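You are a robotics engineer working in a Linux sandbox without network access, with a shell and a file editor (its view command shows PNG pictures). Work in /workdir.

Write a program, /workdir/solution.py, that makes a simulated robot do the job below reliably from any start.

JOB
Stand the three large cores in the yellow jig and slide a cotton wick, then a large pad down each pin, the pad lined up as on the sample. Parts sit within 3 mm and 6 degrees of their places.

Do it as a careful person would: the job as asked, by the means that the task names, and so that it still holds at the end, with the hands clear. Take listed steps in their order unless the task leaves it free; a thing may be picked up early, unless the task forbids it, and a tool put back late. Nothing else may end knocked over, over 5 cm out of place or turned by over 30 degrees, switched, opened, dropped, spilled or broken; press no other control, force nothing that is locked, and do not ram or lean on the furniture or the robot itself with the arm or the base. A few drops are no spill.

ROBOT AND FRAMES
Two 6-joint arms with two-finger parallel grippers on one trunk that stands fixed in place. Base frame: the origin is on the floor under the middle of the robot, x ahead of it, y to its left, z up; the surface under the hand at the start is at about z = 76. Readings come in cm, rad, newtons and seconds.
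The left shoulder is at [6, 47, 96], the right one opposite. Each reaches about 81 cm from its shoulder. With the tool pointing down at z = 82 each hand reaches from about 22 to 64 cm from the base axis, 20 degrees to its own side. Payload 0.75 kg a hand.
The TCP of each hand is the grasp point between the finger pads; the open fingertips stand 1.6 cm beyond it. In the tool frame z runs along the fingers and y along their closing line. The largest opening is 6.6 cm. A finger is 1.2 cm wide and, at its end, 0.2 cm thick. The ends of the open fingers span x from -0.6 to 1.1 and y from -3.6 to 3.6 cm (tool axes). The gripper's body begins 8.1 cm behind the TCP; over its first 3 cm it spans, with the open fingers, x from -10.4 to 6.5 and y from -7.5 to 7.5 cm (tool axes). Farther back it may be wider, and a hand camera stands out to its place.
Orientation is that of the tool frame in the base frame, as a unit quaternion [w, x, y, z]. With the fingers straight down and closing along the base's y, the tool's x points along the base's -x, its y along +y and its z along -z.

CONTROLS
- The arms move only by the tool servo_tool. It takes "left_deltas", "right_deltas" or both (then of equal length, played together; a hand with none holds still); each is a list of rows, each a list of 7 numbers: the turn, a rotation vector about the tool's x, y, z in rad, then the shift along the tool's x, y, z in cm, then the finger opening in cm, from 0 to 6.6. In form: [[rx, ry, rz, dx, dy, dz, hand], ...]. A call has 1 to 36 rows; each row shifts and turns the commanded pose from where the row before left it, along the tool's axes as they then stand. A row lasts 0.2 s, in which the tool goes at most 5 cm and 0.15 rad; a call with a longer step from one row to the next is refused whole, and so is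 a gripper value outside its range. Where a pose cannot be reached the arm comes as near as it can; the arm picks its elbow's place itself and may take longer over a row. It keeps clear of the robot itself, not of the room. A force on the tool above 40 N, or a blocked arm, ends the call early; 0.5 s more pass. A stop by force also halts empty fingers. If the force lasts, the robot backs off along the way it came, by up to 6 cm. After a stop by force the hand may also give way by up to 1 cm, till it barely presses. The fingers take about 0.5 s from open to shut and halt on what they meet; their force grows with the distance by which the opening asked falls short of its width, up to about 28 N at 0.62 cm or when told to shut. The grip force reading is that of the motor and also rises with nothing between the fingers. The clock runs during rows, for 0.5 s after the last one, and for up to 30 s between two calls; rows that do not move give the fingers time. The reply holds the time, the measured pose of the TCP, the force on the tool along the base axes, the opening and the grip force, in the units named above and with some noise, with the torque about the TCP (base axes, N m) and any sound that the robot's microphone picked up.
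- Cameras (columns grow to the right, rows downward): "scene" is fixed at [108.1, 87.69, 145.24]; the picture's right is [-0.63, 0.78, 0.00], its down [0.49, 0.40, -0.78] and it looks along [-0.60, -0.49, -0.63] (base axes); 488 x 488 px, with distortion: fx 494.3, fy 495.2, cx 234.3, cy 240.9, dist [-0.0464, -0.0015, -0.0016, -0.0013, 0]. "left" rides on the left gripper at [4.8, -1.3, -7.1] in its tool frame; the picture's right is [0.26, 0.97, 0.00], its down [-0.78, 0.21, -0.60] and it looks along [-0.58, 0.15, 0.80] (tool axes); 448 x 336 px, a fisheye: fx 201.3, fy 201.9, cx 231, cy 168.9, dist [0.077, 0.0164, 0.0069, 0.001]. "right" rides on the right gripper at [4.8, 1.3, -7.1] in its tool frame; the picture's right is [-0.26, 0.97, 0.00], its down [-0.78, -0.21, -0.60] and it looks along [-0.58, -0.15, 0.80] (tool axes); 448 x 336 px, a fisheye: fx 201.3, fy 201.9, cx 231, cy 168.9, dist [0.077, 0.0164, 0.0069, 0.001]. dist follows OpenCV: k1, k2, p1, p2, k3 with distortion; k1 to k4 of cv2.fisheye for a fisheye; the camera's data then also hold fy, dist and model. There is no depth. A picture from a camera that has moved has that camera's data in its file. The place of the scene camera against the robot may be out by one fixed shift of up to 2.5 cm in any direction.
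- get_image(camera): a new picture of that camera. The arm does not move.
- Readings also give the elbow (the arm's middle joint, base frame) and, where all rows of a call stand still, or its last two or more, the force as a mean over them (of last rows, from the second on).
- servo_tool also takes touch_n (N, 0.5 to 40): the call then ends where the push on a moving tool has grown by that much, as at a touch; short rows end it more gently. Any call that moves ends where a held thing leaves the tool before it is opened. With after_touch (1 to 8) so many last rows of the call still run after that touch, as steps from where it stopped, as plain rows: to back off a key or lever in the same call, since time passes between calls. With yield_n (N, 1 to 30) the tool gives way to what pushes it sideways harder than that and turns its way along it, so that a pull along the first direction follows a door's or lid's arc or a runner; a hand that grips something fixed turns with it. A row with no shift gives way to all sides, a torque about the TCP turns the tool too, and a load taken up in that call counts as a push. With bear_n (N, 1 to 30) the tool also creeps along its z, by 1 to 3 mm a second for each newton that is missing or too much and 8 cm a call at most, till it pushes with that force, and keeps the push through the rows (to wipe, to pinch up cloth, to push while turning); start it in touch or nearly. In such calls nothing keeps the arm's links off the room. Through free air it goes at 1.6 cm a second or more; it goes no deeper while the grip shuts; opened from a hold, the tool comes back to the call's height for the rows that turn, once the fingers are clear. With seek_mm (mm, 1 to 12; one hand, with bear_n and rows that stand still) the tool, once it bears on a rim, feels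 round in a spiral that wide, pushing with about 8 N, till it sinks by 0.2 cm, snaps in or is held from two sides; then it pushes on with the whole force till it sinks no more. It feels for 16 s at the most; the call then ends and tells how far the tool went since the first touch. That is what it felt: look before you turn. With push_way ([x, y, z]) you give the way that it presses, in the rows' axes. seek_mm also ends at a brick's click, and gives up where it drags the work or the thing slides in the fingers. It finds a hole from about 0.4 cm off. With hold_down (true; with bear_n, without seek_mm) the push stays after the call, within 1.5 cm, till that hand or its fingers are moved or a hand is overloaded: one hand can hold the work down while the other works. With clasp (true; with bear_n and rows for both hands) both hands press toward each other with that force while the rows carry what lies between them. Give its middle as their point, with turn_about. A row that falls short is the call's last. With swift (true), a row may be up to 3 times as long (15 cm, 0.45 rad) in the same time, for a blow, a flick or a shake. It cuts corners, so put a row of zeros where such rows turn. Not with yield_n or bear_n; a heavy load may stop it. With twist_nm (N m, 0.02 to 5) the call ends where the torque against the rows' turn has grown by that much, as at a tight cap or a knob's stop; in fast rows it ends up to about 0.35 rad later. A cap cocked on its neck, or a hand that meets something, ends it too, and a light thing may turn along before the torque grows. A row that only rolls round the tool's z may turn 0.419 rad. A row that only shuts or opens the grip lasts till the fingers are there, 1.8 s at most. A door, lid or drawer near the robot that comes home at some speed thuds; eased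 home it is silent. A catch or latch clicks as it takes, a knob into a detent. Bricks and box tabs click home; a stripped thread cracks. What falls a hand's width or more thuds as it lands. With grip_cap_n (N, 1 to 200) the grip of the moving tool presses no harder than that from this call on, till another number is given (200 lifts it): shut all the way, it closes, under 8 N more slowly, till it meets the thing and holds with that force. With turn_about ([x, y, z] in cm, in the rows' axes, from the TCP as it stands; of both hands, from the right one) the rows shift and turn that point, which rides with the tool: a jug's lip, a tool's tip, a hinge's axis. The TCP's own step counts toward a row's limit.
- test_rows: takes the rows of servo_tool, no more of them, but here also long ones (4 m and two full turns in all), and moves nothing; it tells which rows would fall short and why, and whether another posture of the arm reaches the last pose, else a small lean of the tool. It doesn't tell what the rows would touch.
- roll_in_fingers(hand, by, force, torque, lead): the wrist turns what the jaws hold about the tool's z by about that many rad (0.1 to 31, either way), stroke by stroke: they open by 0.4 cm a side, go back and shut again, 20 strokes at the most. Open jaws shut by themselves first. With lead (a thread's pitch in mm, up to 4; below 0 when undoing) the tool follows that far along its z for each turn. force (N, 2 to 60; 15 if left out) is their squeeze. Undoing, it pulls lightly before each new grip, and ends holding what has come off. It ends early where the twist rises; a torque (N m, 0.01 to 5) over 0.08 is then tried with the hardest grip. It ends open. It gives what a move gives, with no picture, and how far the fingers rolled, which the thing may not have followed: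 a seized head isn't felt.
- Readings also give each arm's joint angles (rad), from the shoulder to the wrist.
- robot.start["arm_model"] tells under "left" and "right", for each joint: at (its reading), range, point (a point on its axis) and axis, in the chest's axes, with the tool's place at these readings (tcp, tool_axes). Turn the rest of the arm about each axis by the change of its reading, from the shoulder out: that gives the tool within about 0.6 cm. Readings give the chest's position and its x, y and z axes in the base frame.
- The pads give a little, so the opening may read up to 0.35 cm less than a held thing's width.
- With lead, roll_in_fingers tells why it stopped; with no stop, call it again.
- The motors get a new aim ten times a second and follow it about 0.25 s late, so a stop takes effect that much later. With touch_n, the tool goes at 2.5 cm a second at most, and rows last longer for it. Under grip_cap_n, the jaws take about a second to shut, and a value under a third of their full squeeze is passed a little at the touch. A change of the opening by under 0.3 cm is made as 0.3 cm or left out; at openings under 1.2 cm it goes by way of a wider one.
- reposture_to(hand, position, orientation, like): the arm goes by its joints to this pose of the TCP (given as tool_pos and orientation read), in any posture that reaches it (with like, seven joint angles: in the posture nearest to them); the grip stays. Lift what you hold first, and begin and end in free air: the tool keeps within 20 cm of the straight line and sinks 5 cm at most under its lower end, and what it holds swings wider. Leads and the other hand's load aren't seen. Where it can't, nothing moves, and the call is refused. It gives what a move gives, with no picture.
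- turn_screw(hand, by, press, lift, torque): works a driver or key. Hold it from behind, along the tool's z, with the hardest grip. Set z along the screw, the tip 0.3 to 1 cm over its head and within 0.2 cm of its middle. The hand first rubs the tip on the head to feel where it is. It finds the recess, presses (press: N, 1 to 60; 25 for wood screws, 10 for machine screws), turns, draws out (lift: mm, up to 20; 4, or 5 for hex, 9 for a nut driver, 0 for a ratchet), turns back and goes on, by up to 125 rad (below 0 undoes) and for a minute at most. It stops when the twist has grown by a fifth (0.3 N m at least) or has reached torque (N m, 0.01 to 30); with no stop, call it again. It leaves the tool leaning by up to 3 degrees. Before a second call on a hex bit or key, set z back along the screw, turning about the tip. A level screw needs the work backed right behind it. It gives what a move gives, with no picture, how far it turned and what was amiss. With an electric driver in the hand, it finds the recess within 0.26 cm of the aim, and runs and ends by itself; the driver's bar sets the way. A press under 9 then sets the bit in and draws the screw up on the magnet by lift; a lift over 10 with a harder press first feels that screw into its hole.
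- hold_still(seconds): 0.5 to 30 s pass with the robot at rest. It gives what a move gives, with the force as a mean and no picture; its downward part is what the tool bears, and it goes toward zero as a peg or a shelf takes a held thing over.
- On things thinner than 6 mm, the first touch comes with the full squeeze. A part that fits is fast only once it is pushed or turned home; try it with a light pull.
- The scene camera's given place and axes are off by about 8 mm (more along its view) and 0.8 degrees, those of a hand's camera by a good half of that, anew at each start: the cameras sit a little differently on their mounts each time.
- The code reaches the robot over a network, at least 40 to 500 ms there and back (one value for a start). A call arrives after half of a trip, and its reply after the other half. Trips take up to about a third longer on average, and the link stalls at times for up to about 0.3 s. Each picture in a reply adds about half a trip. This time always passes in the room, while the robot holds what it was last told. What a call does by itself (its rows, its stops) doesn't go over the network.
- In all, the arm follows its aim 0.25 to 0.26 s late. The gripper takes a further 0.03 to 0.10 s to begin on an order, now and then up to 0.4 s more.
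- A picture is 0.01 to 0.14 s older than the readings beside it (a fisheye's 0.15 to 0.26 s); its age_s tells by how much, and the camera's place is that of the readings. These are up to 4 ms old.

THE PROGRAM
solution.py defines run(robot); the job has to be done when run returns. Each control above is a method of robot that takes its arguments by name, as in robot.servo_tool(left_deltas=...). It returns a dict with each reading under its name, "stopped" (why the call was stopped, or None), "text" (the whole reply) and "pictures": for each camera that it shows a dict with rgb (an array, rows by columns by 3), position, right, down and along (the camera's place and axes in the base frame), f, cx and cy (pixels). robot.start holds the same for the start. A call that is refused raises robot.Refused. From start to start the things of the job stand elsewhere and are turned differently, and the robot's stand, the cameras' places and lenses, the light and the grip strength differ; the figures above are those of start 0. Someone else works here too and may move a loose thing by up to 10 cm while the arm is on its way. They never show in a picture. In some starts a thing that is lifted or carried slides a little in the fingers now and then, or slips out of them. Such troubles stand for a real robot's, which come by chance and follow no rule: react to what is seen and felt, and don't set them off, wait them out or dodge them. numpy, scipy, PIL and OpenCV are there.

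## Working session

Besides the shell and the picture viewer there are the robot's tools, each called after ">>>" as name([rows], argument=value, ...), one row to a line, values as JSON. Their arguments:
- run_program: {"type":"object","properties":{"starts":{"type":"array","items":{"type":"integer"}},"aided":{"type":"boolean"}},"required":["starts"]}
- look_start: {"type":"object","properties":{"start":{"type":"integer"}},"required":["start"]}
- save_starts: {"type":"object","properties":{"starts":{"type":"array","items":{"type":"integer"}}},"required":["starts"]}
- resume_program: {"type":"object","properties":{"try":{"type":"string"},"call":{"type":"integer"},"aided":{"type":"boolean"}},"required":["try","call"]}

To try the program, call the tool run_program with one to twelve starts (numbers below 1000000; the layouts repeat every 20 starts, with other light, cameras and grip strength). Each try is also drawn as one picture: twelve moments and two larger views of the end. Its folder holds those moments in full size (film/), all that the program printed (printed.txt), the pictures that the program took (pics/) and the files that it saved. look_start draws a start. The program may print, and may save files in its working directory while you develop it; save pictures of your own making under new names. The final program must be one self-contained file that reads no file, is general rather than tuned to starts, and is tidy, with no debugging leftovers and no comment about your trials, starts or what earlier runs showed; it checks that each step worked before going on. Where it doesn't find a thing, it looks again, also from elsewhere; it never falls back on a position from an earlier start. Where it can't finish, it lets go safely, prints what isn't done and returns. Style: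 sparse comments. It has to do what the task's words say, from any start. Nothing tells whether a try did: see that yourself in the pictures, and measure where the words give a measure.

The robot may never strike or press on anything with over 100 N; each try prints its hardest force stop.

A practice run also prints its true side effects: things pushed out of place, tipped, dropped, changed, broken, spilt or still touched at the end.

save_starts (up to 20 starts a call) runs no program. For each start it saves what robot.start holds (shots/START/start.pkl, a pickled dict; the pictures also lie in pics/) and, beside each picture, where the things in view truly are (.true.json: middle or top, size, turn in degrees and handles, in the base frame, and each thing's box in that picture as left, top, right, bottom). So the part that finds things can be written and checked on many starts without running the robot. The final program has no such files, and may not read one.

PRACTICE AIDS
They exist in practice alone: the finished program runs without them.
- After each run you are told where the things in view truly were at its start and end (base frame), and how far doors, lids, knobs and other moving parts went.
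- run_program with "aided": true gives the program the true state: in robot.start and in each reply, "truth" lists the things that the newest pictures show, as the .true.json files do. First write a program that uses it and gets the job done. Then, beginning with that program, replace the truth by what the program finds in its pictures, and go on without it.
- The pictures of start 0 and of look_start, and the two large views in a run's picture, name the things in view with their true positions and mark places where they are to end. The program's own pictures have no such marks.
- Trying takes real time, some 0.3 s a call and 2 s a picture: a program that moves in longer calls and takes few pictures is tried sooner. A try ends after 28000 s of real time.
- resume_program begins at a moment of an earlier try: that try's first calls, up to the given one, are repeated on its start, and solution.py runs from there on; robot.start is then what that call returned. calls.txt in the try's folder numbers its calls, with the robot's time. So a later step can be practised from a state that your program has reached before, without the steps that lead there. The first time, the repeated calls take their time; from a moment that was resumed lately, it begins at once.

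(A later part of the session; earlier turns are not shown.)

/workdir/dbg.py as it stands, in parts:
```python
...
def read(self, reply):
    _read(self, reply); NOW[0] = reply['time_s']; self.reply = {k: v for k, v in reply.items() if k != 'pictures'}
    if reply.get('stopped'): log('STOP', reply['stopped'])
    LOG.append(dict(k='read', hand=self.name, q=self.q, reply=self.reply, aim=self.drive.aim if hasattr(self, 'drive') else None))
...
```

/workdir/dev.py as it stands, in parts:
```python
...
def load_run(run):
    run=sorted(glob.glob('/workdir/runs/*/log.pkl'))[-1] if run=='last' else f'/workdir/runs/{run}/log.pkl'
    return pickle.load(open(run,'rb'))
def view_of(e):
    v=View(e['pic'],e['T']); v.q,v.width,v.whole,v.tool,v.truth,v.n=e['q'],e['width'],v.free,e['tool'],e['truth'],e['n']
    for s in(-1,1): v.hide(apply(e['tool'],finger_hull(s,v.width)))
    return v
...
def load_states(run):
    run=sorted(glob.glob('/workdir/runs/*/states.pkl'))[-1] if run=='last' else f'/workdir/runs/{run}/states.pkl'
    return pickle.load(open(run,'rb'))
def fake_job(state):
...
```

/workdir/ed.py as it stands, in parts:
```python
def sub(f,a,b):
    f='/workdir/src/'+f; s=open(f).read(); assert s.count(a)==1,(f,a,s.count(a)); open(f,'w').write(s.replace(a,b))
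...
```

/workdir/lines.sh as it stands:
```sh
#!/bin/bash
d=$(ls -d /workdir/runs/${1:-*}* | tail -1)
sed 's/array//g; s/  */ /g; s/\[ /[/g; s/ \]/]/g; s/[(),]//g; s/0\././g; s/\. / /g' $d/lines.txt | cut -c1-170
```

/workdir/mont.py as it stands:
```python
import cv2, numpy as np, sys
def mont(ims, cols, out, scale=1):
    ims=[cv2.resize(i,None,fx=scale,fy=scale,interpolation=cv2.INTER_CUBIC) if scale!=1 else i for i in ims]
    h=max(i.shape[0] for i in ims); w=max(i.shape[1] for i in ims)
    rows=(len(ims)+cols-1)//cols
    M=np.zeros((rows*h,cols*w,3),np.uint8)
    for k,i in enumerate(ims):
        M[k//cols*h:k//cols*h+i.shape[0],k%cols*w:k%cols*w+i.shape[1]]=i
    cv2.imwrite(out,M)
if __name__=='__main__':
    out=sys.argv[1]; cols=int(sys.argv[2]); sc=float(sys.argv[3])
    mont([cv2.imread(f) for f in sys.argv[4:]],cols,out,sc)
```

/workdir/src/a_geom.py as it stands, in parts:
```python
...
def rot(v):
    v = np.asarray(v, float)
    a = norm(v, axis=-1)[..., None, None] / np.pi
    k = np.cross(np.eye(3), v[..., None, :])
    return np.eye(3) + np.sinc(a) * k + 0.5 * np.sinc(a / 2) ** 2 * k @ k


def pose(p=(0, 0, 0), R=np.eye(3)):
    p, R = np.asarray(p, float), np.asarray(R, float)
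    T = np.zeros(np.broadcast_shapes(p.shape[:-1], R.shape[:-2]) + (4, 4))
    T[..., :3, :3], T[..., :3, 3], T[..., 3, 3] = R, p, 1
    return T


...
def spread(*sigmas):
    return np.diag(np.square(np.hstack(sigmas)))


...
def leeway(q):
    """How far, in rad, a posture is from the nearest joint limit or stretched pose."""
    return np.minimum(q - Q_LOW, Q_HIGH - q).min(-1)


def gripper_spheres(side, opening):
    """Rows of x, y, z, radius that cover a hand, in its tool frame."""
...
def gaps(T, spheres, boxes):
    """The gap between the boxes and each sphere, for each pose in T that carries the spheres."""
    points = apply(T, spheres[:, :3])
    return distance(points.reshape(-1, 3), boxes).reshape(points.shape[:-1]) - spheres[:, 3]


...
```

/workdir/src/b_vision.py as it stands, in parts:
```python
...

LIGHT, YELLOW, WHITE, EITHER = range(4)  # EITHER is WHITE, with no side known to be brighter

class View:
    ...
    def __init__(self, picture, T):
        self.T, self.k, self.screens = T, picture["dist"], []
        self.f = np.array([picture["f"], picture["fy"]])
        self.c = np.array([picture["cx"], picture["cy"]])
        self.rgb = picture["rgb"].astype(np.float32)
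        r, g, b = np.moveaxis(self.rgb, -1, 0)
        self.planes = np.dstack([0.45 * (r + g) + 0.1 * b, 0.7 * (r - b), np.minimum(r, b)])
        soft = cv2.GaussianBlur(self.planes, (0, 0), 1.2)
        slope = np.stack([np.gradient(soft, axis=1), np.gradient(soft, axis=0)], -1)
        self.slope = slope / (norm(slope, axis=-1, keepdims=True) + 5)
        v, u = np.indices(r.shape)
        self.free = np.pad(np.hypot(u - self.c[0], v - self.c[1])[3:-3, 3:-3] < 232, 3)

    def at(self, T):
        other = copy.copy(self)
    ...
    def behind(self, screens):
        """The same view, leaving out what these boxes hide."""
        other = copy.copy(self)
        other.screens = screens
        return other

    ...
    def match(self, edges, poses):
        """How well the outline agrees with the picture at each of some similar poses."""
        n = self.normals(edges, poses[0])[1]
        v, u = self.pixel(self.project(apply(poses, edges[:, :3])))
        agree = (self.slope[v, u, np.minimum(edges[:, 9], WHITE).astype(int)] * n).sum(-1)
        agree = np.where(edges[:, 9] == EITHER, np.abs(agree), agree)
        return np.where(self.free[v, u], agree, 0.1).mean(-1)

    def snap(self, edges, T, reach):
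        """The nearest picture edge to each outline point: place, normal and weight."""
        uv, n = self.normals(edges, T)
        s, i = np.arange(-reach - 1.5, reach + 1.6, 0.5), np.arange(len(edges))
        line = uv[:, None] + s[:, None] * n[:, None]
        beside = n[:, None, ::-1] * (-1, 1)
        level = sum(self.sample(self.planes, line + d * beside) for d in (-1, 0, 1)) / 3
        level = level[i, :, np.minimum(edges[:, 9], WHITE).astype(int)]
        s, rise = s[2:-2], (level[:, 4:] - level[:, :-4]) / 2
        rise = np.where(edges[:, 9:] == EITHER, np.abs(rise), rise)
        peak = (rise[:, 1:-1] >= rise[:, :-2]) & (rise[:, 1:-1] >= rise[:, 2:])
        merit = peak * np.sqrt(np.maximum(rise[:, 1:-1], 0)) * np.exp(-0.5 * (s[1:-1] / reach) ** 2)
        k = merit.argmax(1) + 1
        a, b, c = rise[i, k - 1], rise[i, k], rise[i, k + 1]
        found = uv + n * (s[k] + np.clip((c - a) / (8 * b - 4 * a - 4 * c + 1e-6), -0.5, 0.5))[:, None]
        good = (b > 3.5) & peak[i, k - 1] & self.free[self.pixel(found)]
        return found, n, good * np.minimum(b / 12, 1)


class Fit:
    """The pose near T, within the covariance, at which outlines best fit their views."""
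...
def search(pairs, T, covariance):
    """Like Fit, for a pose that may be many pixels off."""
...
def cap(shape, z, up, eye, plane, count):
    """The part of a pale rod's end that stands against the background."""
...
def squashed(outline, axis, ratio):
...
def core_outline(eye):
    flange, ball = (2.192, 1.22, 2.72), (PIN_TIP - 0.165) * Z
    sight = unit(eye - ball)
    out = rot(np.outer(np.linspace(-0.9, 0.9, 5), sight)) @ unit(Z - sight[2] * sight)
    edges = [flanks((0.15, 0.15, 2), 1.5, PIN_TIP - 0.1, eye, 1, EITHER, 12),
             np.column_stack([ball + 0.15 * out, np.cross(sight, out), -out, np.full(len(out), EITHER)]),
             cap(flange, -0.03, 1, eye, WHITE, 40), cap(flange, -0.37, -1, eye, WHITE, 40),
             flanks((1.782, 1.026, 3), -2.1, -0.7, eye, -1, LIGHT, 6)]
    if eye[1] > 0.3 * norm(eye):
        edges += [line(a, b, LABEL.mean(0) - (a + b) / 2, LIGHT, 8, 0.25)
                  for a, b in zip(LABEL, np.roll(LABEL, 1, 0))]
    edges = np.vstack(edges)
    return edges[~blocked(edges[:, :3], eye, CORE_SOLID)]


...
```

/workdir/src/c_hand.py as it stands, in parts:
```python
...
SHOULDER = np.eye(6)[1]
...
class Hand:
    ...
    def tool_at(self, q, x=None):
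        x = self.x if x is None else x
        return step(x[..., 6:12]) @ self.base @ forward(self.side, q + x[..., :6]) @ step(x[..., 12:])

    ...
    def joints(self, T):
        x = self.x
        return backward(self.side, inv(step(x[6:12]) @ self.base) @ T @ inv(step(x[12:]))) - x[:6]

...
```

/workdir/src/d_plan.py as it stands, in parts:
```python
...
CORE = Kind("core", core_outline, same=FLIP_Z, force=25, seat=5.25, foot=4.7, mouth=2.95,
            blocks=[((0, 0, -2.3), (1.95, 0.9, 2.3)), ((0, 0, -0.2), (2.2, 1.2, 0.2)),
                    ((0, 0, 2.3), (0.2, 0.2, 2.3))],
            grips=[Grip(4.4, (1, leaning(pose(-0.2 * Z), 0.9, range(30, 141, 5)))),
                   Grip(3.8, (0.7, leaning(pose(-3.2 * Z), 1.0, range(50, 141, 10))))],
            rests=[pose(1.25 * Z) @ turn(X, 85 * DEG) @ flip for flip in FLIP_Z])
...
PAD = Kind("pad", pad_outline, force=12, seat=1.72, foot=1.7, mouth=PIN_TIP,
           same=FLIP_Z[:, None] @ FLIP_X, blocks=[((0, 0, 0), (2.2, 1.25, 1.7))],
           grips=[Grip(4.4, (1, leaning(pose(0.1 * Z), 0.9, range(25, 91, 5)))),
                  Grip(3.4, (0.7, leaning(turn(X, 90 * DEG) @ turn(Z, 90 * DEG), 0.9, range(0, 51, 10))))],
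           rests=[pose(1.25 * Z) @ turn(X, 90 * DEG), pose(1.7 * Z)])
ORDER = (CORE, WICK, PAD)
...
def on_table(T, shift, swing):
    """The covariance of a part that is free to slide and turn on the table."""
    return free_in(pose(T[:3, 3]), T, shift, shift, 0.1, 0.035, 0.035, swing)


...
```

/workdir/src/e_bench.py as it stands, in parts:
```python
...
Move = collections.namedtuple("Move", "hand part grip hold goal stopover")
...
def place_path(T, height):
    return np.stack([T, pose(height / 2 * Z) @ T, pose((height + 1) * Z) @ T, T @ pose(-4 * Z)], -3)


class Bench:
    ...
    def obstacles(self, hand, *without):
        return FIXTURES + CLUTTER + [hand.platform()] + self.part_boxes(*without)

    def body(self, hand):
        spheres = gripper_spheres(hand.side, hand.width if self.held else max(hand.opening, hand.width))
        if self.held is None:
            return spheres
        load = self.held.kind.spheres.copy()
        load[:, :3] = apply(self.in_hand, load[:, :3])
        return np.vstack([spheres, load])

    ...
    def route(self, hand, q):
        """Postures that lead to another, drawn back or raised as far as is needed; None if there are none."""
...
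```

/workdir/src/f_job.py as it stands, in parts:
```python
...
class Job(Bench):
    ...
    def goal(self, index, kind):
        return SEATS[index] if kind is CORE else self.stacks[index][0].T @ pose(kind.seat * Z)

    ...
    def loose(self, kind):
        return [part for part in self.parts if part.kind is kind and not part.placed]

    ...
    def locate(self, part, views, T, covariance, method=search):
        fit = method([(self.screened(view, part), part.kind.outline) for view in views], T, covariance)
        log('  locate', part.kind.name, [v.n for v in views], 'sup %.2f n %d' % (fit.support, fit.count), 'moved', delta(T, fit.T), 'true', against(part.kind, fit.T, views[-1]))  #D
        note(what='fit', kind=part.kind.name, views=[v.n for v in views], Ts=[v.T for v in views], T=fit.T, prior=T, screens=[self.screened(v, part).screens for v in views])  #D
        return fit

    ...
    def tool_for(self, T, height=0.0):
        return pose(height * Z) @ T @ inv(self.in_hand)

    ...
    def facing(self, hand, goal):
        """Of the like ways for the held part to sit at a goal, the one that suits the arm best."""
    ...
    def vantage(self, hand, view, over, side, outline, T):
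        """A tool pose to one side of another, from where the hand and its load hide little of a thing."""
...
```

View /workdir/o.png

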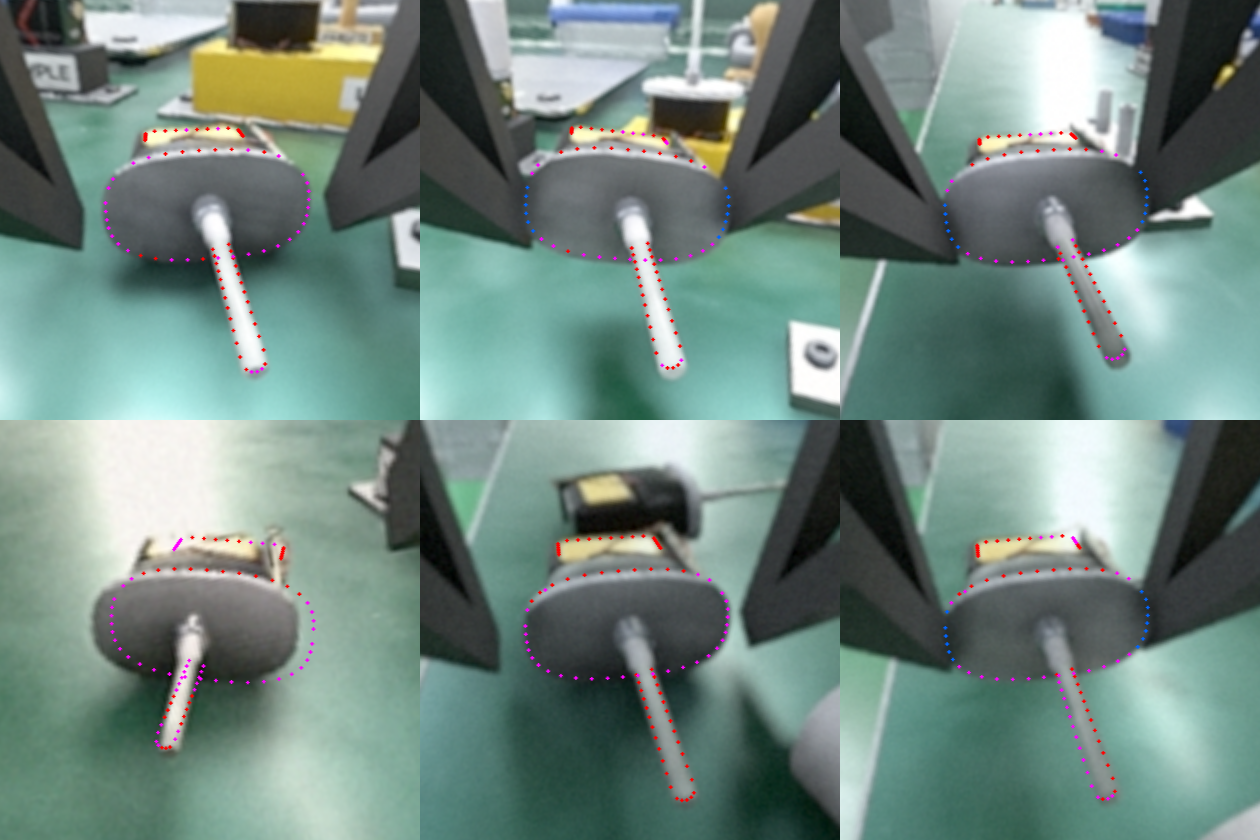

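```bash
cd /workdir; export OMP_NUM_THREADS=1; cat ed.py; cp src/b_vision.py /workdir/b_old.py; cat > e1.py <<'E'
from ed import *
sub('b_vision',"# EITHER is WHITE, with no side known to be brighter","# EITHER is the strongest of the others, with no side known to be brighter")
sub('b_vision',"""        self.slope = slope / (norm(slope, axis=-1, keepdims=True) + 5)
        v, u = np.indices(r.shape)
""","""        v, u = np.indices(r.shape)
        slope = np.concatenate([slope, slope[v, u, norm(slope, axis=-1).argmax(-1)][:, :, None]], 2)
        self.slope = slope / (norm(slope, axis=-1, keepdims=True) + 5)
""")
sub('b_vision',"self.slope[v, u, np.minimum(edges[:, 9], WHITE).astype(int)]","self.slope[v, u, edges[:, 9].astype(int)]")
sub('b_vision',"""        level = level[i, :, np.minimum(edges[:, 9], WHITE).astype(int)]
        s, rise = s[2:-2], (level[:, 4:] - level[:, :-4]) / 2
        rise = np.where(edges[:, 9:] == EITHER, np.abs(rise), rise)
""","""        s, rise = s[2:-2], (level[:, 4:] - level[:, :-4]) / 2
        rise = np.dstack([rise, np.abs(rise).max(-1)])[i, :, edges[:, 9].astype(int)]
""")
sub('b_vision',"cap(flange, -0.03, 1, eye, WHITE, 40), cap(flange, -0.37, -1, eye, WHITE, 40)","cap(flange, -0.03, 1, eye, EITHER, 40), cap(flange, -0.37, -1, eye, EITHER, 40)")
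E
python3 e1.py; cat > tfit.py <<'E'
import sys
exec(open('dev.py').read())
if sys.argv[1]=='old': exec(open('b_old.py').read())
OUT={'core':core_outline,'pad':pad_outline,'wick':wick_outline}
NAMES={'core':'large core','pad':'large pad','wick':'cotton wick'}
res=[]
for s in (0,1,2,4,5,6):
    run='017_start%d'%s; L=load_run(run); S=load_states(run); O=S[min(S)]['origin']; P={e['n']:e for e in L if e['k']=='pic'}
    for k,e in enumerate(x for x in L if x['k']=='note'):
        if len(e['views'])!=1: continue
        v=view_of(P[e['views'][0]]).behind(e['screens'][0]); v.T=e['Ts'][0]; out=OUT[e['kind']]
        held='ratio' in e
        if held and e['ratio']<1: out=squashed(out,(inv(e['T'])@P[v.n]['tool'])[:3,1],e['ratio'])
        ts=[t for t in v.truth if t['name']==NAMES[e['kind']]]
        if not ts: continue
        t=min(ts,key=lambda t:norm(np.array(t['centre'])-O-e['T'][:3,3])); c=np.array(t['centre'])-O
        there=norm(c-e['T'][:3,3])<1.2
        cov=spread([.1]*3,[.03,.03,.08]) if held else on_table(e['T'],.4,.1)
        f=search([(v,out)],e['T'],cov) if not held else Fit([(v,out)],e['T'],cov)
        g=None
        if not held and e['T'][2,3]<3 and k%2==0:
            T2=pose(rot([0,0,k])@[5,0,0])@e['T']; g=search([(v,out)],T2,on_table(T2,.5,.12)).support
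        res.append((s,v.n,e['kind'],held,there,f.support,norm(c-f.T[:3,3]),g))
pickle.dump(res,open('tfit_%s.pkl'%sys.argv[1],'wb'))
for kind in OUT:
    for held in(0,1):
        R=[r for r in res if r[2]==kind and r[3]==held and r[4]]
        print(kind,held,len(R),'sup',np.percentile([r[5] for r in R],[0,10,50]).round(2),'err',np.percentile([r[6] for r in R],[50,90,100]).round(2),'false',np.sort([r[7] for r in R if r[7] is not None])[-5:].round(2))
E
(time python3 tfit.py old > o1.txt) 2>&1 | grep real & python3 tfit.py new > o2.txt; wait; cat o1.txt; echo; cat o2.txt
```

```text
def sub(f,a,b):
    f='/workdir/src/'+f; s=open(f).read(); assert s.count(a)==1,(f,a,s.count(a)); open(f,'w').write(s.replace(a,b))
def cut(f,a,b,new):
    f='/workdir/src/'+f; s=open(f).read(); i=s.index(a); j=s.index(b,i) if b else len(s); open(f,'w').write(s[:i]+new+s[j:])
real	2m10.105s
core 0 71 sup [0.4  0.81 0.95] err [0.12 0.22 1.37] false [0.35 0.36 0.36 0.41 0.42]
core 1 91 sup [0.47 0.71 0.87] err [0.12 0.19 0.26] false []
pad 0 59 sup [0.63 0.76 0.88] err [0.15 0.25 1.15] false [0.3  0.31 0.34 0.35 0.37]
pad 1 79 sup [0.56 0.7  0.85] err [0.14 0.22 0.4 ] false []
wick 0 36 sup [0.7  0.79 0.86] err [0.09 0.32 0.56] false [0.24 0.28 0.32 0.38 0.48]
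wick 1 81 sup [0.64 0.72 0.86] err [0.14 0.25 0.31] false []

core 0 71 sup [0.4  0.81 0.95] err [0.12 0.22 1.37] false [0.35 0.36 0.36 0.41 0.42]
core 1 91 sup [0.47 0.71 0.87] err [0.12 0.19 0.26] false []
pad 0 59 sup [0.63 0.76 0.88] err [0.15 0.25 1.15] false [0.3  0.31 0.34 0.35 0.37]
pad 1 79 sup [0.56 0.7  0.85] err [0.14 0.22 0.4 ] false []
wick 0 36 sup [0.7  0.79 0.86] err [0.09 0.32 0.56] false [0.24 0.28 0.32 0.38 0.48]
wick 1 81 sup [0.64 0.72 0.86] err [0.14 0.25 0.31] false []Traceback (most recent call last):
  File "/workdir/e1.py", line 2, in <module>
    sub('b_vision',"# EITHER is WHITE, with no side known to be brighter","# EITHER is the strongest of the others, with no side known to be brighter")
    ~~~^^^^^^^^^^^^^^^^^^^^^^^^^^^^^^^^^^^^^^^^^^^^^^^^^^^^^^^^^^^^^^^^^^^^^^^^^^^^^^^^^^^^^^^^^^^^^^^^^^^^^^^^^^^^^^^^^^^^^^^^^^^^^^^^^^^^^^^^^^^^^^^^
  File "/workdir/ed.py", line 2, in sub
    f='/workdir/src/'+f; s=open(f).read(); assert s.count(a)==1,(f,a,s.count(a)); open(f,'w').write(s.replace(a,b))
                           ~~~~^^^
FileNotFoundError: [Errno 2] No such file or directory: '/workdir/src/b_vision'
```

```bash
cd /workdir; export OMP_NUM_THREADS=1; sed -i "s#f='/workdir/src/'+f;#f='/workdir/src/'+f+'.py'*(not f.endswith('.py'));#" ed.py; python3 e1.py; python3 tfit.py new
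```

```text
core 0 71 sup [0.63 0.91 0.97] err [0.12 0.21 1.18] false [0.38 0.41 0.43 0.48 0.53]
core 1 91 sup [0.66 0.78 0.88] err [0.12 0.19 0.25] false []
pad 0 59 sup [0.65 0.79 0.9 ] err [0.13 0.22 1.14] false [0.31 0.31 0.33 0.36 0.74]
pad 1 79 sup [0.58 0.73 0.91] err [0.14 0.21 0.41] false []
wick 0 36 sup [0.7  0.81 0.87] err [0.09 0.32 0.58] false [0.26 0.28 0.32 0.4  0.46]
wick 1 81 sup [0.65 0.8  0.95] err [0.14 0.25 0.31] false []
```

```bash
cd /workdir; export OMP_NUM_THREADS=1; cat > t3.py <<'E'
exec(open('dev.py').read())
KIND={k.name:k for k in ORDER}
for s,t0,hn,idx in ((1,890,1,1),(4,370,1,1),(5,725,0,1),(6,551,1,1)):
    run='017_start%d'%s; L=load_run(run); S=load_states(run); P={e['n']:e for e in L if e['k']=='pic'}
    lines=open('runs/%s/lines.txt'%run).read().split('\n'); cp=[int(l.split()[2]) for l in lines if 'CHECKPOINT' in l and float(l.split()[0])<t0-2][-1]
    job=fake_job(S[cp]); e=[x for x in L if x['k']=='note' and 'ratio' in x and x['t']<=t0+1][-1]; kind=KIND[e['kind']]
    p=P[e['views'][0]]; ih=inv(p['tool'])@e['T']; hand=job.hands[p['hand']=='right']; part=min(job.loose(kind),key=lambda q:norm(q.T[:3,3]-e['T'][:3,3]))
    job.held=part; goal=job.goal(idx,kind)
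    for name,I in (('planned',inv(p['tool'])@e['prior']),('seen',ih)):
        for way in goal@kind.same:
            path=place_path(way@inv(I),kind.stroke); q=hand.joints(path); room=leeway(q)
            if room.min()>-.3:
                sp=gripper_spheres(hand.side,kind.grips[0].opening); g=gaps(path,sp,job.obstacles(hand,part)); tips=sp[:,2]>-2
                print(s,kind.name,name,'room',room.round(2),'q',q[room.argmin()].round(2),'tips',g[:,tips].min(1).round(2),'body',g[:,~tips].min(1).round(2))
E
python3 t3.py
```

```text
1 pad planned room [-0.22 -0.22 -0.22 -0.22] q [ 1.16  1.31  0.2  -0.95  2.08  2.76] tips [2.04 4.19 7.43 5.35] body [4.51 6.15 8.81 8.44]
1 pad planned room [0.42 0.39 0.34 0.32] q [ 0.09  0.73  1.2   0.91  1.78 -1.2 ] tips [12.24 13.88 15.65 14.25] body [10.82 12.41 14.72 10.79]
1 pad seen room [0.38 0.42 0.47 0.49] q [ 0.99  0.79  1.3  -0.88  0.76 -1.62] tips [-0.02  0.76  3.26  1.6 ] body [0.89 2.54 5.02 4.87]
1 pad seen room [-0.22 -0.22 -0.22 -0.22] q [0.67 1.34 0.2  0.54 2.21 0.78] tips [0.35 0.95 3.27 2.14] body [0.29 1.95 4.13 0.33]
4 core seen room [0.35 0.38 0.42 0.46] q [ 1.02  0.82  1.39 -1.2   0.67 -1.39] tips [-0.1   0.72  1.71  1.97] body [1.13 1.2  1.83 3.58]
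4 core seen room [-0.23 -0.23 -0.23 -0.23] q [0.69 1.4  0.19 0.52 2.24 0.71] tips [-0.02  0.83  1.76  2.11] body [ 0.17  0.17  0.22 -1.27]
5 pad planned room [0.05 0.05 0.05 0.03] q [ 1.36  0.78  2.13 -1.44  2.07  1.52] tips [ 9.31 10.51 12.69  7.38] body [ -6.81  -6.81  -5.7  -10.03]
5 pad planned room [0.07 0.14 0.22 0.17] q [ 1.37  1.1   1.37 -1.87  0.76 -2.09] tips [-7.69 -5.4  -2.11 -5.89] body [ -7.83  -7.54  -7.54 -10.59]
5 pad seen room [-0.09 -0.02  0.08 -0.13] q [ 1.19  1.3   1.42 -2.12  1.89 -0.45] tips [ 0.13 -0.28  0.98  1.39] body [ -9.35  -7.06  -3.77 -11.26]
5 pad seen room [0.52 0.57 0.63 0.6 ] q [ 1.1   0.65  1.77 -1.61  0.85  2.24] tips [-0.09  0.35  3.22  1.4 ] body [0.72 1.81 4.15 0.38]
6 pad planned room [0.35 0.39 0.43 0.38] q [ 1.13  0.82  1.18 -1.63  1.34  2.31] tips [10.61 12.81 16.01 10.62] body [ 7.08  9.25 12.02  5.33]
6 pad planned room [-0.24 -0.24 -0.24 -0.24] q [ 0.68  1.33  0.18  1.6   2.23 -1.22] tips [10.73 12.95 16.16 10.74] body [ 7.08  9.25 12.43  8.66]
6 pad seen room [0.47 0.51 0.53 0.54] q [ 1.13  0.7   1.57 -1.33  0.71 -1.14] tips [-0.08  0.34  3.22  1.33] body [0.65 1.9  4.23 3.  ]
6 pad seen room [-0.24 -0.24 -0.26 -0.24] q [0.72 1.31 0.18 0.67 2.36 0.89] tips [0.63 1.2  3.23 2.77] body [-0.17 -0.17  2.22 -1.68]
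```

```bash
cd /workdir; export OMP_NUM_THREADS=1; cat > t3.py <<'E'
exec(open('dev.py').read())
KIND={k.name:k for k in ORDER}
s,t0,idx=4,123,2
run='017_start%d'%s; L=load_run(run); S=load_states(run); P={e['n']:e for e in L if e['k']=='pic'}
job=fake_job(S[min(S)]); e=[x for x in L if x['k']=='note' and 'ratio' in x and x['t']<=t0+1][-1]; kind=KIND[e['kind']]
p=P[e['views'][0]]; ih=inv(p['tool'])@e['T']; hand=job.hands[p['hand']=='right']; part=min(job.loose(kind),key=lambda q:norm(q.T[:3,3]-e['T'][:3,3]))
job.held=part; job.in_hand=ih; hand.q=p['q']; hand.width=p['width']; job.move=Move(hand,part,kind.grips[0],None,2,None)
goal=job.facing(hand,job.goal(idx,kind))
tool=job.vantage(hand,view_of(p),job.tool_for(goal,kind.stroke+1.2),-1,station_outline,np.eye(4))
q=hand.joints(tool); print(hand.q,q,tool[:3,3],job.route(hand,q))
sp,bx=job.body(hand),job.obstacles(hand)
print('ends',gaps(hand.tool_at(np.array([hand.q,q])),sp,bx).min(-1))
for up in (.14,.27,.45):
    knots=[hand.q,hand.q-up*SHOULDER,q-up*SHOULDER,q]
    path=hand.tool_at(np.vstack([np.linspace(a,b,6) for a,b in zip(knots,knots[1:])]))
    print(up,gaps(path,sp,bx).min(-1).round(1), [int(np.argmin([gaps(T,sp,[b]).min() for b in bx])) for T in path])
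E
python3 t3.py
```

```text
[0.546 0.655 1.545 0.284 1.441 0.435] [ 1.108  0.827  1.268 -1.154  1.006  1.839] [-3.325  3.379  9.554] None
ends [0.591 1.303]
0.14 [0.6 0.4 0.3 0.9 2.1 3.5 3.5 3.8 1.8 0.6 4.  9.4 9.4 7.7 6.1 4.5 2.9 1.3] [5, 5, 5, 5, 5, 5, 5, 5, 5, 5, 5, 1, 1, 1, 1, 1, 1, 1]
0.27 [ 0.6  0.3  1.9  4.6  7.   8.5  8.5  6.9  4.4  3.3  7.4 16.1 16.1 13.8 10.6  7.5  4.4  1.3] [5, 5, 5, 5, 5, 5, 5, 5, 5, 5, 5, 5, 5, 1, 1, 1, 1, 1]
0.45 [ 0.6  1.1  5.5  8.5 11.7 14.4 14.4 12.5 10.5 11.5 16.  23.5 23.5 19.6 16.1 11.7  6.5  1.3] [5, 5, 5, 5, 5, 5, 5, 5, 5, 5, 5, 5, 5, 5, 5, 1, 1, 1]
```

```bash
cd /workdir; ./lines.sh 017_start5 | grep -v "settle" | awk '$1>=680 && $1<=730' | cut -c1-140; ./lines.sh 017_start2 | grep -v "settle" | awk '$1>=372 && $1<=430' | cut -c1-140;  ./lines.sh 017_start1 | grep -v "settle" | awk '$1>=707 && $1<=806' | cut -c1-140
```

```text
685 locate pad [106] sup 1.00 n 64 moved [.12 .09 .08 2.6 -1 -.2] true [-.02 -.09 -.13] 90 87 0
685 CHECKPOINT 319 cpu 99
685 MOVE pad left [-15.9 -17.9] 4.4 120t -.0 
697 locate pad [107] sup .97 n 64 moved [-.02 -.09 -.01 .7 -.5 .2] true [-    -.12] 90 87 0
700 locate pad [107 108] sup .95 n 128 moved [-.04 -.07 .02 1.4 -.9 .1] true [.01 -.02 -.15] 90 86 0
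704 locate pad [107 108 109] sup .86 n 186 moved [- - -.01 .3 -.4 .1] true [.02 -.01 -.14] 90 86 0
707 STOP stopped in row 3 left hand: the held thing left the tool; the commanded pose is now the measured one
707 grip 2.9 .1 [.3 -.4 -2.1]
707 TROUBLE a pad was missed by the fingers
711 CHECKPOINT 330 cpu 101
711 MOVE pad left [-15.9 -18.] 4.4 120t -.0 
713 locate pad [110] sup .98 n 64 moved [.51 .03 -.03 -.8 .8 .1] true [.01 .05 -.11] 90 86 -1
716 locate pad [110 111] sup .98 n 128 moved [.51 .07 .03 .1 2 -.2] true [.01 .01 -.17] 90 86 -1
719 locate pad [110 111 112] sup .88 n 186 moved [-.01 .01 .02 -.3 .5 .1] true [.02   -.19] 90 86 -1
722 grip 3.34 2.7 [.6 -.7 .4]
725 track 113 sup .71 n 38 3.34 3.6
725 slid sup .86 n 37 [.01 -.02 -.19 -2.3 -.6 -1.4]
725 in hand [.44 -.01 .83] [-.01 -.01 -.06 -1.9 .5 -1.3] [-.07 .02 -.24] 90 87 0
725 TROUBLE the pad cannot be fitted as it is held
372 locate core [50] sup .97 n 69 moved [.01 .02 .02 - .1 1.6] true [-.01 -.02 -.07] 0 0 0
372 misfit [.03 .02 .15 1.64]
372 CHECKPOINT 153 cpu 56
372 MOVE wick right [-1.5 -8.1] .8 25d -6.5 
378 locate wick [51] sup .72 n 50 moved [-.01 -.05 .01 -.3 .3 -.] true [.02 .05 -.01] 0 0 -90
381 locate wick [51 52] sup .76 n 100 moved [ -.05 .01 -.9 .3 -.1] true [.01 .05 -.01] 0 1 -90
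384 locate wick [51 52 53] sup .74 n 150 moved [.01 .02 .02 - .1 -.] true [  .03 -.03] 0 1 -90
387 grip .72 9.0 [.3 1.1 .1]
390 track 54 sup .88 n 26 .72 9.2
390 in hand [.41  1.35] [.02  -.03 .1 .7 .1] [-.06 -  .02] 0 1 89
390 vantage .0 3.0 1.36
399 track 55 sup 1.00 n 26 .72 9.2
399 in hand [.39 - 1.37] [ - -.02 .1 .5 -.] [-.05 -.08 .] 1 1 90
399 vantage .0 3.0 1.36
402 track 56 sup .62 n 26 .72 8.9
402 slid sup .69 n 26 [-.06 .01 .1 -.5 2.4 .4]
402 in hand [.39  1.37] [-  -.01 -.1 .6 .1] [-.08 -.07 .02] 1 0 90
402 locate core [55 56] sup .86 n 139 moved [.08 .02 -.09 .1 .4 -.] true [-.04 -.07 -.06] 0 0 0
414 track 57 sup 1.00 n 26 .72 8.9
414 in hand [.37 - 1.38] [-.02 -  -.2 .6 -.] [-.12 -.15 .11] 1 1 89
414 over [.06 .07 .43 -.4 .3 .]
417 dipped [ -.02 -1.21 .1  .1] [1.7 2.2 -2.]
419 down 1.2 [.08 .01 1.15   -.1] [2.7 .3 -1.3] .72 8.9
421 down -.15 [.04 .05 -.08 .2 .1 .1] [-.3 -.4 .4] .72 8.7
426 locate wick [58] sup .80 n 41 moved [-.03 -.09 -.47 -.3 -.1 .2] true [.08 .02 .51] 0 0 -31
426 misfit [.09 -.47 .36 .2]
426 CHECKPOINT 179 cpu 61
426 MOVE wick right [-1.5 -4.5] .8 25d .0 
707 locate wick [106] sup .95 n 41 moved [-.06 - -.05 .3 -.3 -.5] true [.05 .01 .01] 0 0 66
707 misfit [.06 -.05 .37 .46]
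707 CHECKPOINT 286 cpu 138
707 MOVE wick right [-1.5 -4.5] .8 25d -.0 
714 locate wick [107] sup .80 n 50 moved [.07 .07 -.02 .6 .1 .1] true [-.06 -.07 .02] 0 1 90
717 locate wick [107 108] sup .82 n 100 moved [.07 .09 -.06 .6 .2 .5] true [-.06 -.09 .06] 0 1 90
720 locate wick [107 108 109] sup .83 n 150 moved [- .02 -.01 -.1 .1 .3] true [-.06 -.12 .07] 0 1 89
723 grip .7 21.1 [-.1 .4 .]
726 track 110 sup .74 n 23 .7 21.5
726 in hand [.46 - 1.57] [.06 - .02 -.2 .4 .1] [-.01 -.16 .07] 0 1 88
726 vantage .0 3.0 1.36
731 track 111 sup .78 n 23 .7 21.4
731 in hand [.47 -.01 1.56] [.07 -.01  -.2 .8 .1] [-.24 -.01 .17] 1 0 88
731 vantage .0 3.0 1.36
735 track 112 sup .74 n 23 .7 2.6
735 in hand [.47 -.01 1.55] [.07 -.01 -.01 -.4 1 .2] [-.34 -.07 -.01] 2 1 88
735 locate core [111 112] sup .85 n 143 moved [.06 .05 .08 -.1 .9 .5] true [-.05 -.04 -.12] 0 0 1
741 track 113 sup .83 n 23 .7 21.0
741 in hand [.47 -.01 1.54] [.07 -.01 -.01 -.4 1.2 .2] [-.26 -.06 .13] 1 0 89
741 over [.01 .01 .45 .2 .1 -.3]
744 dipped [.43 .13 -.16 .6 -1.1 -.1] [6 6.4 5.5]
746 vantage .0 3.0 1.36
748 track 114 sup .78 n 23 .7 21.1
748 in hand [.46 - 1.54] [.06 - -.01 -.4 .9 .2] [-.21 -  .1] 1 0 88
748 vantage .0 3.0 1.36
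752 track 115 sup .74 n 23 .7 21.2
752 in hand [.48 -.01 1.54] [.08 -.01 -.02 -.4 1.3 .2] [-.2  -.08 .06] 1 1 88
752 locate core [114 115] sup .90 n 143 moved [-.04  .01 .3 .2 -.2] true [-.01 -.04 -.13] 0 1 -1
768 track 116 sup .65 n 23 .7 21.5
768 slid sup .77 n 22 [.11 - -.13 .2 1.8 -.]
768 in hand [.48 -.01 1.53] [.08 -.01 -.02 -.4 1.3 .2] [-.22 -.03 .07] 1 0 88
768 over [- -.01 .4 .1 -.1 -.4]
771 dipped [.41 .01 -.17 .6 -1.1 -.1] [7.1 8.5 6.9]
773 vantage .0 3.0 1.36
776 track 117 sup .74 n 23 .7 21.0
776 in hand [.48 - 1.54] [.07 - -.01 -.5 1.2 .2] [-.26 -.09 .13] 1 0 89
776 vantage .0 3.0 1.36
779 track 118 sup .87 n 23 .7 21.3
779 in hand [.47 - 1.54] [.07 - -.01 -.5 1.1 .2] [-.25 -.01 .13] 1 0 88
779 locate core [117 118] sup .90 n 143 moved [-.03 -.02 .02 -.1 - .1] true [.02 -.02 -.15] 0 1 -1
794 track 119 sup .78 n 23 .7 2.9
794 in hand [.46 - 1.54] [.06 - -.01 -.5 1 .2] [-.25   .14] 1 0 88
794 over [.16 -.02 .41 .2 -.6 -.6]
798 dipped [-.08 -.09 -1.27 -.3 .2 -.1] [-2.1 -2.3 -2.9]
800 down 1.2 [-.05 .03 1.15 -.1 .1 .1] [-.4 -.1 -2.7] .7 21.4
802 down -.15 [.03 -.05 -.05 -.2  -.3] [-5.5 -6.7 -1.6] .7 2.8
806 locate wick [120] sup .85 n 41 moved [-.01 -.09 -.02 -.1 -.6 -.3] true [.02 .07 -.02] 0 0 -70
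806 misfit [.09 -.02 .62 .34]
806 CHECKPOINT 341 cpu 145
806 MOVE pad right [1.8 -17.2] 4.4 115t -6.6 
```

```bash
cd /workdir; for s in 0 1 2 4 5 6; do ./lines.sh 017_start$s | grep -E " grip \.[0-9]|dipped" | awk '/grip/{printf "\n%s %s %s: ",$1,$3,$4; w=1} /dipped/&&w{printf "%s ",$5}' ; done; echo; grep -n "^3[0-9][0-9] \|^29[0-9] " runs/017_start1/calls.txt | head -8 | cut -c1-200; cat runs/017_start1/printed.txt | head
```

```text
344 .73 8.2: -.16 -1.28 
424 .73 15.0: -.84 
479 .7 14.7: .2 -1.01 -1.32 -1.18 
622 .7 21.1: -1.15 
676 .7 21.3: -1.04 
723 .7 21.1: -.16 -.17 -1.27 -1.05 -1.11 -1.15 
387 .72 9.0: -1.21 
444 .72 8.8: -1.11 
491 .72 9.0: -1.09 -1.04 -1.38 -1.05 
452 .7 19.0: -1.13 
510 .67 19.6: -1.18 
555 .7 21.5: -1.08 -1.17 
328 .73 8.6: -1.08 
384 .69 13.5: -1.01 
428 .68 19.1: -1.13 -.1 -.92 
352 .7 2.9: -1.14 
395 .74 1.0: -1.05 
449 .68 21.9: -1.12 -1.16 -1.18 
290:290 717.0 s get_image
291:291 720.0 s servo_tool
292:292 720.2 s get_image
293:293 722.8 s servo_tool
294:294 725.8 s servo_tool
295:295 726.0 s get_image
296:296 731.2 s servo_tool
297:297 731.4 s get_image
Setback: a core is not where it was.
Setback: the core has left the fingers.
Setback: the pad cannot be fitted as it is held.
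Setback: a pad does not sit right yet.
Setback: a pad cannot be taken hold of to put it right.
Traceback (most recent call last):
  File "solution.py", line 1591, in run
    try: _run(Spy(robot))
         ~~~~^^^^^^^^^^^^
  File "solution.py", line 1524, in run
```

```bash
cd /workdir; sed -i 's#s/0\\././g; s/\\. / /g#s/\\([^0-9]\\)0\\./\\1./g; s/\\. / /g#' lines.sh; cat lines.sh; for s in 0 1 2 4 5 6; do grep -v Setback runs/017_start$s/printed.txt | tail -12; done; grep -n "def run\|_run = \|checkpoint" solution.py | head
```

```text
#!/bin/bash
d=$(ls -d /workdir/runs/${1:-*}* | tail -1)
sed 's/array//g; s/  */ /g; s/\[ /[/g; s/ \]/]/g; s/[(),]//g; s/\([^0-9]\)0\./\1./g; s/\. / /g' $d/lines.txt | cut -c1-170
    try: _run(Spy(robot))
         ~~~~^^^^^^^^^^^^
  File "solution.py", line 1524, in run
    done = job.work()
  File "solution.py", line 1488, in work
    checkpoint(self)  #D
    ~~~~~~~~~~^^^^^^
  File "solution.py", line 1573, in checkpoint
    if globals().get('STOP_AFTER', 99) <= len(STATES) or NOW[0] > 1800 or sum('TROUBLE' in l for l in LINES) > globals().get('MAX_TROUBLES', 4): raise SystemError('enough')
                                                                                                                                                 ^^^^^^^^^^^^^^^^^^^^^^^^^^^
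SystemError: enough

    try: _run(Spy(robot))
         ~~~~^^^^^^^^^^^^
  File "solution.py", line 1524, in run
    done = job.work()
  File "solution.py", line 1488, in work
    checkpoint(self)  #D
    ~~~~~~~~~~^^^^^^
  File "solution.py", line 1573, in checkpoint
    if globals().get('STOP_AFTER', 99) <= len(STATES) or NOW[0] > 1800 or sum('TROUBLE' in l for l in LINES) > globals().get('MAX_TROUBLES', 4): raise SystemError('enough')
                                                                                                                                                 ^^^^^^^^^^^^^^^^^^^^^^^^^^^
SystemError: enough

    try: _run(Spy(robot))
         ~~~~^^^^^^^^^^^^
  File "solution.py", line 1524, in run
    done = job.work()
  File "solution.py", line 1488, in work
    checkpoint(self)  #D
    ~~~~~~~~~~^^^^^^
  File "solution.py", line 1573, in checkpoint
    if globals().get('STOP_AFTER', 99) <= len(STATES) or NOW[0] > 1800 or sum('TROUBLE' in l for l in LINES) > globals().get('MAX_TROUBLES', 4): raise SystemError('enough')
                                                                                                                                                 ^^^^^^^^^^^^^^^^^^^^^^^^^^^
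SystemError: enough

    try: _run(Spy(robot))
         ~~~~^^^^^^^^^^^^
  File "solution.py", line 1524, in run
    done = job.work()
  File "solution.py", line 1488, in work
    checkpoint(self)  #D
    ~~~~~~~~~~^^^^^^
  File "solution.py", line 1573, in checkpoint
    if globals().get('STOP_AFTER', 99) <= len(STATES) or NOW[0] > 1800 or sum('TROUBLE' in l for l in LINES) > globals().get('MAX_TROUBLES', 4): raise SystemError('enough')
                                                                                                                                                 ^^^^^^^^^^^^^^^^^^^^^^^^^^^
SystemError: enough

    try: _run(Spy(robot))
         ~~~~^^^^^^^^^^^^
  File "solution.py", line 1524, in run
    done = job.work()
  File "solution.py", line 1488, in work
    checkpoint(self)  #D
    ~~~~~~~~~~^^^^^^
  File "solution.py", line 1573, in checkpoint
    if globals().get('STOP_AFTER', 99) <= len(STATES) or NOW[0] > 1800 or sum('TROUBLE' in l for l in LINES) > globals().get('MAX_TROUBLES', 4): raise SystemError('enough')
                                                                                                                                                 ^^^^^^^^^^^^^^^^^^^^^^^^^^^
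SystemError: enough

    try: _run(Spy(robot))
         ~~~~^^^^^^^^^^^^
  File "solution.py", line 1524, in run
    done = job.work()
  File "solution.py", line 1488, in work
    checkpoint(self)  #D
    ~~~~~~~~~~^^^^^^
  File "solution.py", line 1573, in checkpoint
    if globals().get('STOP_AFTER', 99) <= len(STATES) or NOW[0] > 1800 or sum('TROUBLE' in l for l in LINES) > globals().get('MAX_TROUBLES', 4): raise SystemError('enough')
                                                                                                                                                 ^^^^^^^^^^^^^^^^^^^^^^^^^^^
SystemError: enough

1488:                checkpoint(self)  #D
1521:def run(robot):
1572:def checkpoint(job):
1587:_run = run
1588:def run(robot):
```

```bash
cd /workdir; export OMP_NUM_THREADS=1; cat > t4.py <<'E'
exec(open('dev.py').read())
NAMES={'core':'large core','pad':'large pad','wick':'cotton wick'}
for s in (0,1,2,4,5,6):
    run='017_start%d'%s; L=load_run(run); S=load_states(run); O=S[min(S)]['origin']; P=[e for e in L if e['k']=='pic']
    lines=[l.split() for l in open('runs/%s/lines.txt'%run).read().split('\n') if l]
    out=[]
    for i,l in enumerate(lines):
        if l[1]=='CHECKPOINT' and i+2<len(lines) and lines[i+1][1]=='MOVE':
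            job=fake_job(S[int(l[2])]); nxt=[m for m in lines[i+1:] if m[1]=='locate']
            if not nxt: continue
            n=int(nxt[0][3].strip('[]')); v=view_of(P[n]); target=[e for e in L if e['k']=='note' and e['views']==[n]][0]['prior']
            for part in job.loose(CORE)+job.loose(PAD):
                if norm(part.T[:3,3]-target[:3,3])<1 or part.T[2,3]>3: continue
                f=job.locate(part,[v],part.T,on_table(part.T,.3,.1),Fit)
                truth=[t for e in P[n:n+12] for t in e['truth'] if t['name']==NAMES[part.kind.name]]
                d=min([norm(np.array(t['centre'])-O-part.T[:3,3]) for t in v.truth if t['name']==NAMES[part.kind.name]]+[99])
                if f.count>30: out.append('%d%s:%.2f/%d/%.0fcm%s'%(n,part.kind.name[0],f.support,f.count,norm(part.T[:3,3]-v.T[:3,3]),'!'*int(d>1)))
    print(s,' '.join(o for o in out if '!' in o or float(o.split(':')[1][:4])<.7),len(out))
E
python3 t4.py
```

```text
0  13
1 17c:0.54/48/42cm 17p:0.49/86/74cm 17p:0.36/66/48cm 20
2  14
4 28c:0.01/84/20cm! 38c:0.20/91/19cm! 43c:0.19/53/24cm! 17
5  11
6  13
```

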